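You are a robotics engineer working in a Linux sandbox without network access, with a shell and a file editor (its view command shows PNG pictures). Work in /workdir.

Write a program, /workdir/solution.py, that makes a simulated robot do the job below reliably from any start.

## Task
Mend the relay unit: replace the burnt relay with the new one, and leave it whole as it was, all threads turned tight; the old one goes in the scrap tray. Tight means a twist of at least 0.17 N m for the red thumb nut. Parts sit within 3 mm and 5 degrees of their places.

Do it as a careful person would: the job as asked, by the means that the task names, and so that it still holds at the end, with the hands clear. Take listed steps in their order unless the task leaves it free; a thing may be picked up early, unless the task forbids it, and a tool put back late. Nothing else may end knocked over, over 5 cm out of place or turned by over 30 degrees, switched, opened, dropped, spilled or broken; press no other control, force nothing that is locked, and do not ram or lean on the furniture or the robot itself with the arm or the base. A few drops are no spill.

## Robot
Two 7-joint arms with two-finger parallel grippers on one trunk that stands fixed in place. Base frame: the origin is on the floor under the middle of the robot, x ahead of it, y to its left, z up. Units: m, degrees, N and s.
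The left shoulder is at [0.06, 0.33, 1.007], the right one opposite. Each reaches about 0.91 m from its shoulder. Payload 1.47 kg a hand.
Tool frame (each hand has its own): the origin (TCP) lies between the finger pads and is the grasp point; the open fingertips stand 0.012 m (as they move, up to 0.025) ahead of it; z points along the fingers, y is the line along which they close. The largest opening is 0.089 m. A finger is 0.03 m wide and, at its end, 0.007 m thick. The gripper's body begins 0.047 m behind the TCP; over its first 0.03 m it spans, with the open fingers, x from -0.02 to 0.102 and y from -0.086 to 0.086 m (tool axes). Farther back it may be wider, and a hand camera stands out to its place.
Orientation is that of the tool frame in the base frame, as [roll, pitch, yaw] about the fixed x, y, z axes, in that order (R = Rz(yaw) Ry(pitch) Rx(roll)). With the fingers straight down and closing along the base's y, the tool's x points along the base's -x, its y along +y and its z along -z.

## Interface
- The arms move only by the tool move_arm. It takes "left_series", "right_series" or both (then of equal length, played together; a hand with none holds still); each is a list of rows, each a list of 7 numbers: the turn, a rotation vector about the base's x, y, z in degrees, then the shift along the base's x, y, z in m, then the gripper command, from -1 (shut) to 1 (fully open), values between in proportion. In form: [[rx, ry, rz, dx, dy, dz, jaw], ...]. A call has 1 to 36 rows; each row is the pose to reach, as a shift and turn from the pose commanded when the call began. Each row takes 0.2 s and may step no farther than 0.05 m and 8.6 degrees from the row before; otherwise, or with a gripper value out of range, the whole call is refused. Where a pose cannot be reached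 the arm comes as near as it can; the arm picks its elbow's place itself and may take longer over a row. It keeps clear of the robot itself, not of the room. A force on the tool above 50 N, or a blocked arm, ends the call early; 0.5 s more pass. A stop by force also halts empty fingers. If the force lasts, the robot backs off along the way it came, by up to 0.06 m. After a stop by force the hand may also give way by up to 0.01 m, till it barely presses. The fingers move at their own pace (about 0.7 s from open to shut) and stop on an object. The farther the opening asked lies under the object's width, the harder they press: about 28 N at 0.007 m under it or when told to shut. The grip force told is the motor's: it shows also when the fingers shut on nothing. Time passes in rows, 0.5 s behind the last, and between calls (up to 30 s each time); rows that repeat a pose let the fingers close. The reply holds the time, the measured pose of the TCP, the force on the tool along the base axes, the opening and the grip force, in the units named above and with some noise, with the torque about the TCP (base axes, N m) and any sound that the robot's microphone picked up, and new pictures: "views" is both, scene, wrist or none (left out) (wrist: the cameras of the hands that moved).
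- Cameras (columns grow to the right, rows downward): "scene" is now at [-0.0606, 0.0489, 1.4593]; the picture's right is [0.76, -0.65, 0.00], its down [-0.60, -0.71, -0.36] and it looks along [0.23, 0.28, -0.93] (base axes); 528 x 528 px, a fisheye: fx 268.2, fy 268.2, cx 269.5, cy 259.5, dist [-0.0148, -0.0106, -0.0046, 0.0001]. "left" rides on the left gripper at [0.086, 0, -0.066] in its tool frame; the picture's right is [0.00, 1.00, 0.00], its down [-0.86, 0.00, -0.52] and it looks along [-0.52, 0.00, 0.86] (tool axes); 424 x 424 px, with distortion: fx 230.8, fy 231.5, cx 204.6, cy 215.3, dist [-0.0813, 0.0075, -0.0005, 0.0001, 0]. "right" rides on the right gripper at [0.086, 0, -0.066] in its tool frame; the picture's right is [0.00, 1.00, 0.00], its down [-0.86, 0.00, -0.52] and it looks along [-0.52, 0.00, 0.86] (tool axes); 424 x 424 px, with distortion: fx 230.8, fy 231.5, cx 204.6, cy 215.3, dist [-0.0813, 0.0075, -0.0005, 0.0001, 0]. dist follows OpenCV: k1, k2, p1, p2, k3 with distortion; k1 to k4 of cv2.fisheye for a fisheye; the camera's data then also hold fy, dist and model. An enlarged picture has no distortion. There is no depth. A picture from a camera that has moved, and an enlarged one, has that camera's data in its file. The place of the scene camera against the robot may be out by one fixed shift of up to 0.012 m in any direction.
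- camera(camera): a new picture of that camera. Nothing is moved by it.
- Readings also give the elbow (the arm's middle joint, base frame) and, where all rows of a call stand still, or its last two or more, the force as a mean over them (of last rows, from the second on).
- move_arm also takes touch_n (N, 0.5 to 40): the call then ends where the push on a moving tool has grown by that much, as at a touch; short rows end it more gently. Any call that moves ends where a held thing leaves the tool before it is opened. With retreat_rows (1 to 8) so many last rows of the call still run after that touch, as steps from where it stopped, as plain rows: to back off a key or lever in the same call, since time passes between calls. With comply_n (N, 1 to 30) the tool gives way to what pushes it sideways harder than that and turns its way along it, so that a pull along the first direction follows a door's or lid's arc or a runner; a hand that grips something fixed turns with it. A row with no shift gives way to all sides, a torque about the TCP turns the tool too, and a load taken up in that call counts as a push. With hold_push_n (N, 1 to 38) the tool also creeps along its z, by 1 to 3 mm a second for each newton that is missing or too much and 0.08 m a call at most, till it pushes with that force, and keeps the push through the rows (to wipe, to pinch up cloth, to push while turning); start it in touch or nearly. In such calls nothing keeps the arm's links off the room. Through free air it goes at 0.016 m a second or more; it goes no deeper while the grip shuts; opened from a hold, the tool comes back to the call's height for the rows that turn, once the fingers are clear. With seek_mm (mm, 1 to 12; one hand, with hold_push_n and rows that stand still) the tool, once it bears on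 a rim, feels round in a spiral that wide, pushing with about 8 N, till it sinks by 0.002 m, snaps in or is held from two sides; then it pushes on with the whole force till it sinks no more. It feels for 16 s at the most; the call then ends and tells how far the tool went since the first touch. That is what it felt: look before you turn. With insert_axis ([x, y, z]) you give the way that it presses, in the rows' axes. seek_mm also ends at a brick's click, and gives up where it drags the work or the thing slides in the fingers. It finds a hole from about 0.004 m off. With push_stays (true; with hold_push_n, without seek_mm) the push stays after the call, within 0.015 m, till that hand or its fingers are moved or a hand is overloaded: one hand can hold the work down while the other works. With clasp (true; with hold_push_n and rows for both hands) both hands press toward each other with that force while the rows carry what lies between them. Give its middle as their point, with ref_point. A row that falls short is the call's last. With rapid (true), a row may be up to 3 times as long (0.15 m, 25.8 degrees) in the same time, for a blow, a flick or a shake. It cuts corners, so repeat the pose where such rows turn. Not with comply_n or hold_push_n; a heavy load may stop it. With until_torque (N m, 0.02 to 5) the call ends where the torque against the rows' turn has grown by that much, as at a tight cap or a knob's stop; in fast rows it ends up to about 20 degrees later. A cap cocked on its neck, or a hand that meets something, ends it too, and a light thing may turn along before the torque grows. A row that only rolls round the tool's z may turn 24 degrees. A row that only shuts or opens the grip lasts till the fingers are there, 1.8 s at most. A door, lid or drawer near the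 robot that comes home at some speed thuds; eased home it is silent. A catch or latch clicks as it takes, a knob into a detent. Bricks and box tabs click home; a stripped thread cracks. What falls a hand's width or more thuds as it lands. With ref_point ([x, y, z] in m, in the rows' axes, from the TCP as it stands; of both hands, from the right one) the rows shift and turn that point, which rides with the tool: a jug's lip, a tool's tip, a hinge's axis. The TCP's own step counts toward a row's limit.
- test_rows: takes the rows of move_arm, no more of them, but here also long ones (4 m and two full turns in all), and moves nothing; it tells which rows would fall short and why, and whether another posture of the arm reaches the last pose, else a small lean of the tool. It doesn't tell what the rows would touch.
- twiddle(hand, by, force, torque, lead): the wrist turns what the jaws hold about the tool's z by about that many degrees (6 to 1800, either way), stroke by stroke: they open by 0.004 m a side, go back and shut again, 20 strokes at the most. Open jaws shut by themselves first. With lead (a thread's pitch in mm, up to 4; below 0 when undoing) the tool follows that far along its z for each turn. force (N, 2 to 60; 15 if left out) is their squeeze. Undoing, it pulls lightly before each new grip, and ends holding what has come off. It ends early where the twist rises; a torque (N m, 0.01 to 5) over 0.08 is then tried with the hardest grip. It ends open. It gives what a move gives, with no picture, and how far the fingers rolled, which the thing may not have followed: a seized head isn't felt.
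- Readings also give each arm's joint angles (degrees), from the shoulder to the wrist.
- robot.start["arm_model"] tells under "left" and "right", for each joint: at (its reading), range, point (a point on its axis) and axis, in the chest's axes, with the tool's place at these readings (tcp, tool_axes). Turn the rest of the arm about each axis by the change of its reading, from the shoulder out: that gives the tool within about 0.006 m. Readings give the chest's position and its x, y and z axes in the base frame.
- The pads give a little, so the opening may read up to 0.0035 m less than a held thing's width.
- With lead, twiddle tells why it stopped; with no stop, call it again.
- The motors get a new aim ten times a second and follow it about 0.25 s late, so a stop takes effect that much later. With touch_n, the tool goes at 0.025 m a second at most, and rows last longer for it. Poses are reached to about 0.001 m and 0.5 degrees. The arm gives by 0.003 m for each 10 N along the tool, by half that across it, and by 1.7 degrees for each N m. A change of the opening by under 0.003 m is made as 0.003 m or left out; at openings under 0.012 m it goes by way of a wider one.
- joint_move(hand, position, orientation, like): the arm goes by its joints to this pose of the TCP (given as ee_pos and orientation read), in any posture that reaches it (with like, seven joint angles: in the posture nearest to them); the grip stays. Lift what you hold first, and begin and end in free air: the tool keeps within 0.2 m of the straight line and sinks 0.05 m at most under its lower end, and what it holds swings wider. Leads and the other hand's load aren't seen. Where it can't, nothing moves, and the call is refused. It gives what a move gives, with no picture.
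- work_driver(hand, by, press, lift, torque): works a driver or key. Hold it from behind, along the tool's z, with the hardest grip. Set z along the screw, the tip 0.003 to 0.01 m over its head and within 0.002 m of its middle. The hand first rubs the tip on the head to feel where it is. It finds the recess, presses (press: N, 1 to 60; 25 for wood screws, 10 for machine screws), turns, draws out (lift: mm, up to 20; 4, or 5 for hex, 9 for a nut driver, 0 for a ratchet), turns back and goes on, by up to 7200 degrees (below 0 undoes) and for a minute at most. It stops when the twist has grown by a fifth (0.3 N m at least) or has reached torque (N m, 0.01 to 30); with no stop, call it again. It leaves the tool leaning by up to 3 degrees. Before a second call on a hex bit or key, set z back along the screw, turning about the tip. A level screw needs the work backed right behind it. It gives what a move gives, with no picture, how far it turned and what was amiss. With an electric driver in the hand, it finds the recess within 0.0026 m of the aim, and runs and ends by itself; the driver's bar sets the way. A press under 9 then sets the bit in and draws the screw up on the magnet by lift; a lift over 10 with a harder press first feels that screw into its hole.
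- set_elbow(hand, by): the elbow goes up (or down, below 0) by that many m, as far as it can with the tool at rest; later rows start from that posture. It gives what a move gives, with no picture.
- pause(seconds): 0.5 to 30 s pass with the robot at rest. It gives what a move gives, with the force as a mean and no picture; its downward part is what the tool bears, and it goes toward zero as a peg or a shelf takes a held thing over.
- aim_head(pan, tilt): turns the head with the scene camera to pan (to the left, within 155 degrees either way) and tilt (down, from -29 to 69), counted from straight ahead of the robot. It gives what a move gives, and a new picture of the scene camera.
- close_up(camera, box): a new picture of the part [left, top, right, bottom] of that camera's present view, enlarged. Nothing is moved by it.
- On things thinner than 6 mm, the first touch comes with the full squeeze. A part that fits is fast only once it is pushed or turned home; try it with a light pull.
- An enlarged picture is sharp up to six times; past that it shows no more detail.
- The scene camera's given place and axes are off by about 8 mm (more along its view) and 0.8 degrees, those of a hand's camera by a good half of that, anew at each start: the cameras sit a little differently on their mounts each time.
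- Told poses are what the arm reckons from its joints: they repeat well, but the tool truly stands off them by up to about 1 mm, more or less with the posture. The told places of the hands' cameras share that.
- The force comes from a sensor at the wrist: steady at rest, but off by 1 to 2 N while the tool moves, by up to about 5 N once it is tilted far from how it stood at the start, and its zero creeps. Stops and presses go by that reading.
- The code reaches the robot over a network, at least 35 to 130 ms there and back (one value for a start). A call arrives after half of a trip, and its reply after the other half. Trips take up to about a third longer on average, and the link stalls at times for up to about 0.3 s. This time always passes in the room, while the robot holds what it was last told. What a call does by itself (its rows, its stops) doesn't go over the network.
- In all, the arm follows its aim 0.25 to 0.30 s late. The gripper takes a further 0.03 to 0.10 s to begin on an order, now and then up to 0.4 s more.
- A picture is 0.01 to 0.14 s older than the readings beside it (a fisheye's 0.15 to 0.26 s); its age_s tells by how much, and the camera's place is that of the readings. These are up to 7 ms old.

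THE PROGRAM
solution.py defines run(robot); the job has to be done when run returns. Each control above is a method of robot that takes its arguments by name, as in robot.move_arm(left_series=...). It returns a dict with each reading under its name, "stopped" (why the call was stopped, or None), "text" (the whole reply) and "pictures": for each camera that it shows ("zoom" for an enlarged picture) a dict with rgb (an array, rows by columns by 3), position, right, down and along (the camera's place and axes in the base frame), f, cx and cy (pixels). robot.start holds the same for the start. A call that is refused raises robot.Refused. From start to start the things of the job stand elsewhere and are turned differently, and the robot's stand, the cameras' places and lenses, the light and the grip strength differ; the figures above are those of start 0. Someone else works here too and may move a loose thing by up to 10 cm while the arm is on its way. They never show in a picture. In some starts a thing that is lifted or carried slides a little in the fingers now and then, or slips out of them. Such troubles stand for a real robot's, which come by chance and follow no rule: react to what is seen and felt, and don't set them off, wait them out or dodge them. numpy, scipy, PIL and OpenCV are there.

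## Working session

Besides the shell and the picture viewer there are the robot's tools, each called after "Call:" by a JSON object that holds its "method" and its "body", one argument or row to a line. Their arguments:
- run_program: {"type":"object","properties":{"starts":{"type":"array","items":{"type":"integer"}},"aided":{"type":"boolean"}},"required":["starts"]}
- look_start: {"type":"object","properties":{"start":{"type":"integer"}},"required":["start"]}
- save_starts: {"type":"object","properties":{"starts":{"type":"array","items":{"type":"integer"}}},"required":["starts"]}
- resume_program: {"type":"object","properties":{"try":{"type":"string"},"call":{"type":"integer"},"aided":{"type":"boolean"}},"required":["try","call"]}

Start 0 reads:
t: 0.0
left_ee_pos: [0.4632, 0.3486, 1.1141]
left_orientation: [-180.0, 0.0, 180.0]
left_contact_force: [0.0, 0.0, 0.0]
left_wrist_torque: [0.0, 0.0, 0.0]
left_finger_gap: 0.0888
left_grasp_force: 0.1
left_joint angles: [-77.8, -31.2, 55.0, 105.9, 25.1, 92.9, 154.2]
left_elbow: [0.0749, 0.1979, 1.273]
right_ee_pos: [0.3874, -0.0556, 1.0615]
right_orientation: [179.9, 0.1, -180.0]
right_contact_force: [0.0, 0.0, 0.0]
right_wrist_torque: [0.0, 0.0, 0.0]
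right_finger_gap: 0.0888
right_grasp_force: 0.0
right_joint angles: [35.7, -10.2, 3.9, 112.4, 0.7, 77.7, -140.6]
right_elbow: [0.0569, -0.3271, 1.305]
chest position: [-0.0001, 0.0001, 1.007]
chest axes: [[1.0, -0.0002, 0.0], [0.0002, 1.0, 0.0], [0.0, 0.0, 1.0]]
head pan, tilt: [49.7, 68.8]
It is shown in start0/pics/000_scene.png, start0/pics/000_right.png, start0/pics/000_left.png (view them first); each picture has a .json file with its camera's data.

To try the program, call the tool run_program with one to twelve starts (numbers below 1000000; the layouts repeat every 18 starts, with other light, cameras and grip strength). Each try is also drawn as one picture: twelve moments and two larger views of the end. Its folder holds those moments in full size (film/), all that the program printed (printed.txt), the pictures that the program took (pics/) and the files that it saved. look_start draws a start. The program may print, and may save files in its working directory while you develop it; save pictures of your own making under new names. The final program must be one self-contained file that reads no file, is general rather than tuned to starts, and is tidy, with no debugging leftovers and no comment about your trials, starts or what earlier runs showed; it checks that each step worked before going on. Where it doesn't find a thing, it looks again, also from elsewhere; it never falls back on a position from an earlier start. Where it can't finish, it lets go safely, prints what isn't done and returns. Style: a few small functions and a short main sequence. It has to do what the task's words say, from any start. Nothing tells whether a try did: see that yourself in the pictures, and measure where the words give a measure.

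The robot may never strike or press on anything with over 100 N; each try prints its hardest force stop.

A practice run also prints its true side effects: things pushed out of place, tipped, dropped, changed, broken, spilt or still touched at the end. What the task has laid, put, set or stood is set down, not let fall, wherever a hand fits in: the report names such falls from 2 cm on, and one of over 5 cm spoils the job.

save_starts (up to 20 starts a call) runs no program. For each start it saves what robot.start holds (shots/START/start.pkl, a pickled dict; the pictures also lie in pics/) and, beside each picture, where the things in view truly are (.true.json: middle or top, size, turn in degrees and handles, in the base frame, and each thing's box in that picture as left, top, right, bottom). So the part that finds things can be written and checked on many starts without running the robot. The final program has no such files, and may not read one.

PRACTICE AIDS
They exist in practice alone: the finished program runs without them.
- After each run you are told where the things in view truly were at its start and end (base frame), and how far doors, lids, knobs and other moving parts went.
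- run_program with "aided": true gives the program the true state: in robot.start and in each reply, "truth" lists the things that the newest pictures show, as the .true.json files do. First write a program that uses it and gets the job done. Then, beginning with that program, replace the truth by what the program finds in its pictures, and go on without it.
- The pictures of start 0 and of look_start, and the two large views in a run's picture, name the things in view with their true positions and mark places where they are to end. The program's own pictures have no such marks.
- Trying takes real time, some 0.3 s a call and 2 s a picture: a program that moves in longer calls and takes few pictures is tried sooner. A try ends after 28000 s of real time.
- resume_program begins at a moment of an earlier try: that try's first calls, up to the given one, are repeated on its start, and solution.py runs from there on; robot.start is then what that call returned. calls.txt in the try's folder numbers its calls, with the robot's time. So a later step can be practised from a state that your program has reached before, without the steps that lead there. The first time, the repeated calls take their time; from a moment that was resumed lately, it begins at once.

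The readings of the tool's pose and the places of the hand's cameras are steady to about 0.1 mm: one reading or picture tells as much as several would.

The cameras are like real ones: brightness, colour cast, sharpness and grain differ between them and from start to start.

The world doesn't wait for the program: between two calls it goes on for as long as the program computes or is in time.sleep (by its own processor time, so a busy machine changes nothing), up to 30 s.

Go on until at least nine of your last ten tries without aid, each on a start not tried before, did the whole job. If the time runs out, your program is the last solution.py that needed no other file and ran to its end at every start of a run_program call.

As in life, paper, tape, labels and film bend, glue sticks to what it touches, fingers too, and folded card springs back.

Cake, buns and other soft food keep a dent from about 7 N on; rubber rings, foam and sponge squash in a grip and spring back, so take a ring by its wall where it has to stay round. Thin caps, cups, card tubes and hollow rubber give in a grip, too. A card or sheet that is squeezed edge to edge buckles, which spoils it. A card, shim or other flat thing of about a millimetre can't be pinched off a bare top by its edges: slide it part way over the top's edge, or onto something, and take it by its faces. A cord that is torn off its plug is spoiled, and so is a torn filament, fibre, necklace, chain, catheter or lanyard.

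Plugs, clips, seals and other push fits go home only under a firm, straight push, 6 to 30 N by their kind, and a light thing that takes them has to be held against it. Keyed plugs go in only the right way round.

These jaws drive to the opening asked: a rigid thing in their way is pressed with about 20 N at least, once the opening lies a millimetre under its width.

```bash
cd /workdir; ls -laR . | head -50; cat start0/pics/*.json; nproc; free -g; python3 -c "import cv2, scipy, numpy; print(cv2.__version__, scipy.__version__, numpy.__version__)"
```

```text
.:
total 16
drwxr-xr-x  4 agent agent 4096 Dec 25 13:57 .
drwxr-xr-x 22 root  root  4096 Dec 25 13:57 ..
drwxr-xr-x  2 agent agent 4096 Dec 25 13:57 pics
drwxr-xr-x  3 agent agent 4096 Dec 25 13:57 start0

./pics:
total 8
drwxr-xr-x 2 agent agent 4096 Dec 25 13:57 .
drwxr-xr-x 4 agent agent 4096 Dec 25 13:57 ..

./start0:
total 12
drwxr-xr-x 3 agent agent 4096 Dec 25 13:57 .
drwxr-xr-x 4 agent agent 4096 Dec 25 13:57 ..
drwxr-xr-x 2 agent agent 4096 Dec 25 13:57 pics

./start0/pics:
total 876
drwxr-xr-x 2 agent agent   4096 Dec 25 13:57 .
drwxr-xr-x 3 agent agent   4096 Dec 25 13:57 ..
-rw-r--r-- 1 agent agent    275 Jan  1  1970 000_left.json
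-rw-r--r-- 1 agent agent 232875 Jan  1  1970 000_left.png
-rw-r--r-- 1 agent agent    276 Jan  1  1970 000_right.json
-rw-r--r-- 1 agent agent 287013 Jan  1  1970 000_right.png
-rw-r--r-- 1 agent agent    274 Jan  1  1970 000_scene.json
-rw-r--r-- 1 agent agent 350104 Jan  1  1970 000_scene.png
{"position": [0.3762, 0.3476, 1.1803], "right": [0.0008, 1.0, 0.0003], "down": [0.8556, -0.0009, 0.5177], "along": [0.5177, -0.0002, -0.8556], "f": 230.8, "cx": 204.6, "cy": 215.3, "fy": 231.5, "dist": [-0.0813, 0.0075, -0.0005, 0.0001, 0], "model": "radial", "age_s": 0.108}{"position": [0.3007, -0.0553, 1.1276], "right": [0.0012, 1.0, 0.0003], "down": [0.8547, -0.0012, 0.5192], "along": [0.5192, -0.0004, -0.8547], "f": 230.8, "cx": 204.6, "cy": 215.3, "fy": 231.5, "dist": [-0.0813, 0.0075, -0.0005, 0.0001, 0], "model": "radial", "age_s": 0.079}{"position": [-0.0606, 0.0489, 1.4593], "right": [0.7629, -0.6465, 0.0], "down": [-0.6026, -0.711, -0.3624], "along": [0.2343, 0.2764, -0.932], "f": 268.2, "cx": 269.5, "cy": 259.5, "fy": 268.2, "dist": [-0.0148, -0.0106, -0.0046, 0.0001], "model": "fisheye", "age_s": 0.23}2
               total        used        free      shared  buff/cache   available
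Mem:               3           0           3           0           0           3
Swap:              0           0           0
4.12.0 1.16.1 2.3.5
```

View /workdir/start0/pics/000_scene.png

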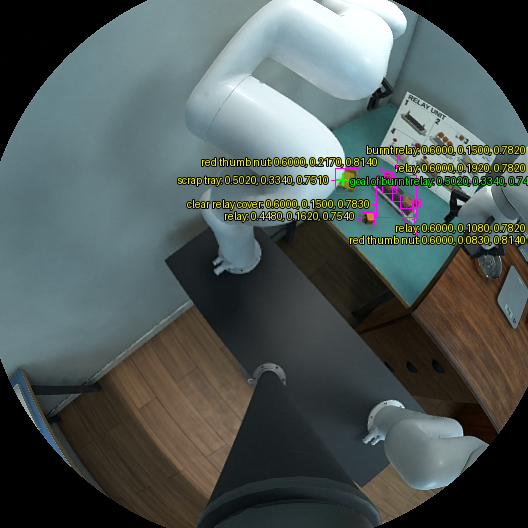

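View /workdir/start0/pics/000_right.png

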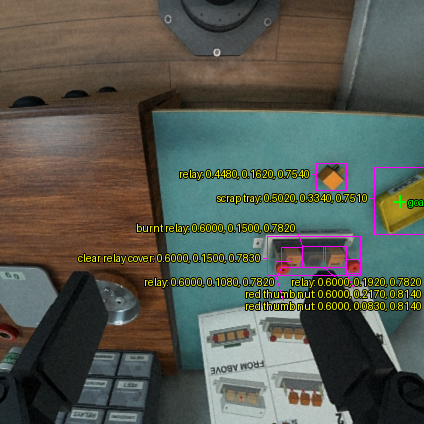

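View /workdir/start0/pics/000_left.png

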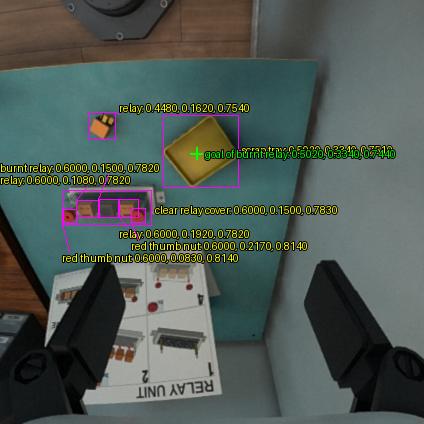

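Call:
{"method": "save_starts", "body": {
  "starts": [0,1,2,3,4,5,6,7,8,9,10,11,12,13,14,15,16,17]
}}

```text
shots/0: start.pkl, pics/000_scene.true.json, pics/000_right.true.json, pics/000_left.true.json
shots/1: start.pkl, pics/000_scene.true.json, pics/000_right.true.json, pics/000_left.true.json
shots/2: start.pkl, pics/000_scene.true.json, pics/000_right.true.json, pics/000_left.true.json
shots/3: start.pkl, pics/000_scene.true.json, pics/000_right.true.json, pics/000_left.true.json
shots/4: start.pkl, pics/000_scene.true.json, pics/000_right.true.json, pics/000_left.true.json
shots/5: start.pkl, pics/000_scene.true.json, pics/000_right.true.json, pics/000_left.true.json
shots/6: start.pkl, pics/000_scene.true.json, pics/000_right.true.json, pics/000_left.true.json
shots/7: start.pkl, pics/000_scene.true.json, pics/000_right.true.json, pics/000_left.true.json
shots/8: start.pkl, pics/000_scene.true.json, pics/000_right.true.json, pics/000_left.true.json
shots/9: start.pkl, pics/000_scene.true.json, pics/000_right.true.json, pics/000_left.true.json
shots/10: start.pkl, pics/000_scene.true.json, pics/000_right.true.json, pics/000_left.true.json
shots/11: start.pkl, pics/000_scene.true.json, pics/000_right.true.json, pics/000_left.true.json
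shots/12: start.pkl, pics/000_scene.true.json, pics/000_right.true.json, pics/000_left.true.json
shots/13: start.pkl, pics/000_scene.true.json, pics/000_right.true.json, pics/000_left.true.json
shots/14: start.pkl, pics/000_scene.true.json, pics/000_right.true.json, pics/000_left.true.json
shots/15: start.pkl, pics/000_scene.true.json, pics/000_right.true.json, pics/000_left.true.json
shots/16: start.pkl, pics/000_scene.true.json, pics/000_right.true.json, pics/000_left.true.json
shots/17: start.pkl, pics/000_scene.true.json, pics/000_right.true.json, pics/000_left.true.json
```

```bash
cd /workdir; ls -R shots/0; cat shots/0/pics/000_left.true.json; echo; python3 -c "
import pickle
s=pickle.load(open('shots/0/start.pkl','rb'))
for k,v in s.items():
    if k=='pictures':
        for c,p in v.items(): print(c,{a:(b if a!='rgb' else b.shape) for a,b in p.items()})
    else: print(k,':',v)
"
```

```text
shots/0:
pics
start.pkl

shots/0/pics:
000_left.json
000_left.png
000_left.true.json
000_right.json
000_right.png
000_right.true.json
000_scene.json
000_scene.png
000_scene.true.json
{"time_s": 0.0, "things": [{"name": "clear relay cover", "centre": [0.6, 0.15, 0.783], "size": [0.156, 0.052, 0.047], "yaw": -90.0, "tilt": 0, "foot_top_z": [0.76, 0.807], "box": [63, 190, 151, 225]}, {"name": "relay", "centre": [0.6, 0.192, 0.782], "size": [0.028, 0.028, 0.037], "yaw": -90.0, "tilt": 0, "foot_top_z": [0.763, 0.8], "box": [119, 199, 138, 217]}, {"name": "relay", "centre": [0.448, 0.162, 0.754], "size": [0.028, 0.028, 0.037], "yaw": 144.0, "tilt": 90, "foot_top_z": [0.74, 0.768], "box": [89, 112, 115, 139]}, {"name": "relay", "centre": [0.6, 0.108, 0.782], "size": [0.028, 0.028, 0.037], "yaw": -90.0, "tilt": 0, "foot_top_z": [0.763, 0.8], "box": [76, 200, 99, 217]}, {"name": "red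 thumb nut", "centre": [0.6, 0.217, 0.814], "size": [0.025, 0.024, 0.014], "yaw": -90.0, "tilt": 0, "foot_top_z": [0.807, 0.821], "box": [131, 208, 145, 222]}, {"name": "red thumb nut", "centre": [0.6, 0.083, 0.814], "size": [0.025, 0.024, 0.014], "yaw": -90.0, "tilt": 0, "foot_top_z": [0.807, 0.821], "box": [62, 209, 76, 223]}, {"name": "burnt relay", "centre": [0.6, 0.15, 0.782], "size": [0.028, 0.028, 0.037], "yaw": -90.0, "tilt": 0, "foot_top_z": [0.763, 0.8], "box": [98, 199, 118, 217]}, {"name": "switcher scrap", "top": [0.502, 0.334, 0.744], "size": [0.104, 0.084], "yaw": -55.0}, {"name": "scrap tray", "centre": [0.502, 0.334, 0.751], "size": [0.11, 0.09, 0.022], "yaw": -55.0, "tilt": 0, "foot_top_z": [0.74, 0.762], "box": [163, 115, 238, 187]}]}
stopped : None
text : t: 0.0
left_ee_pos: [0.4632, 0.3486, 1.1141]
left_orientation: [-180.0, 0.0, 180.0]
left_contact_force: [0.0, 0.0, 0.0]
left_wrist_torque: [0.0, 0.0, 0.0]
left_finger_gap: 0.0888
left_grasp_force: 0.1
left_joint angles: [-77.8, -31.2, 55.0, 105.9, 25.1, 92.9, 154.2]
left_elbow: [0.0749, 0.1979, 1.273]
right_ee_pos: [0.3874, -0.0556, 1.0615]
right_orientation: [179.9, 0.1, -180.0]
right_contact_force: [0.0, 0.0, 0.0]
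right_wrist_torque: [0.0, 0.0, 0.0]
right_finger_gap: 0.0888
right_grasp_force: 0.0
right_joint angles: [35.7, -10.2, 3.9, 112.4, 0.7, 77.7, -140.6]
right_elbow: [0.0569, -0.3271, 1.305]
chest position: [-0.0001, 0.0001, 1.007]
chest axes: [[1.0, -0.0002, 0.0], [0.0002, 1.0, 0.0], [0.0, 0.0, 1.0]]
head pan, tilt: [49.7, 68.8]
t : 0.0
left_ee_pos : [0.4632, 0.3486, 1.1141]
left_orientation : [-180.0, 0.0, 180.0]
left_contact_force : [0.0, 0.0, 0.0]
left_wrist_torque : [0.0, 0.0, 0.0]
left_finger_gap : 0.0888
left_grasp_force : 0.1
left_joint angles : [-77.8, -31.2, 55.0, 105.9, 25.1, 92.9, 154.2]
left_elbow : [0.0749, 0.1979, 1.273]
right_ee_pos : [0.3874, -0.0556, 1.0615]
right_orientation : [179.9, 0.1, -180.0]
right_contact_force : [0.0, 0.0, 0.0]
right_wrist_torque : [0.0, 0.0, 0.0]
right_finger_gap : 0.0888
right_grasp_force : 0.0
right_joint angles : [35.7, -10.2, 3.9, 112.4, 0.7, 77.7, -140.6]
right_elbow : [0.0569, -0.3271, 1.305]
chest position : [-0.0001, 0.0001, 1.007]
chest axes : [[1.0, -0.0002, 0.0], [0.0002, 1.0, 0.0], [0.0, 0.0, 1.0]]
head pan, tilt : [49.7, 68.8]
scene {'position': array([-0.0606,  0.0489,  1.4593]), 'right': array([ 0.7629, -0.6465,  0.    ]), 'down': array([-0.6026, -0.711 , -0.3624]), 'along': array([ 0.2343,  0.2764, -0.932 ]), 'f': 268.2, 'cx': 269.5, 'cy': 259.5, 'fy': 268.2, 'dist': array([-0.0148, -0.0106, -0.0046,  0.0001]), 'model': 'fisheye', 'age_s': 0.23, 'rgb': (528, 528, 3)}
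right {'position': array([ 0.3007, -0.0553,  1.1276]), 'right': array([1.2e-03, 1.0e+00, 3.0e-04]), 'down': array([ 0.8547, -0.0012,  0.5192]), 'along': array([ 5.192e-01, -4.000e-04, -8.547e-01]), 'f': 230.8, 'cx': 204.6, 'cy': 215.3, 'fy': 231.5, 'dist': array([-0.0813,  0.0075, -0.0005,  0.0001,  0.    ]), 'model': 'radial', 'age_s': 0.079, 'rgb': (424, 424, 3)}
left {'position': array([0.3762, 0.3476, 1.1803]), 'right': array([8.e-04, 1.e+00, 3.e-04]), 'down': array([ 0.8556, -0.0009,  0.5177]), 'along': array([ 5.177e-01, -2.000e-04, -8.556e-01]), 'f': 230.8, 'cx': 204.6, 'cy': 215.3, 'fy': 231.5, 'dist': array([-0.0813,  0.0075, -0.0005,  0.0001,  0.    ]), 'model': 'radial', 'age_s': 0.108, 'rgb': (424, 424, 3)}
arm_model : {'left': {'at': [-77.8, -31.16, 54.97, 105.91, 25.07, 92.91, 154.24], 'range': [[-175.0, 175.0], [-116.0, 118.0], [-175.0, 175.0], [-3.0, 181.0], [-175.0, 175.0], [-95.0, 178.0], [-175.0, 175.0]], 'point': [[0.06, 0.33, 0.0], [0.06, 0.33, 0.0], [0.028, 0.1818, 0.2507], [0.0754, 0.1979, 0.2663], [0.3946, 0.3154, 0.3539], [0.3946, 0.3154, 0.3539], [0.463, 0.3485, 0.2569]], 'axis': [[0.0, 0.0, -1.0], [-0.9774, 0.2114, 0.0], [0.1094, 0.5057, -0.8557], [-0.4129, 0.8062, 0.4237], [-0.8995, -0.4339, -0.0511], [-0.4345, 0.9007, 0.0006], [0.0, -0.0007, 1.0]], 'slides': [False, False, False, False, False, False, False], 'tcp': [0.463, 0.3486, 0.1071], 'tool_axes': [[-1.0, 0.0, 0.0], [0.0, 1.0, 0.0007], [0.0, 0.0007, -1.0]]}, 'right': {'at': [35.72, -10.22, 3.87, 112.4, 0.68, 77.67, -140.58], 'range': [[-175.0, 175.0], [-116.0, 118.0], [-175.0, 175.0], [-3.0, 181.0], [-175.0, 175.0], [-95.0, 178.0], [-175.0, 175.0]], 'point': [[0.06, -0.33, 0.0], [0.06, -0.33, 0.0], [0.0178, -0.3604, 0.2883], [0.0576, -0.3274, 0.2976], [0.3284, -0.1039, 0.301], [0.3284, -0.1039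, 0.301], [0.3873, -0.0556, 0.2042]], 'axis': [[0.0, 0.0, 1.0], [-0.5838, 0.8119, 0.0], [-0.1441, -0.1036, 0.9841], [-0.6364, 0.7713, -0.012], [0.7555, 0.6201, -0.2113], [-0.6345, 0.7729, -0.0004], [0.002, 0.0011, -1.0]], 'slides': [False, False, False, False, False, False, False], 'tcp': [0.3876, -0.0554, 0.0544], 'tool_axes': [[-1.0, 0.0006, -0.002], [0.0006, 1.0, 0.0011], [0.002, 0.0011, -1.0]]}}
```

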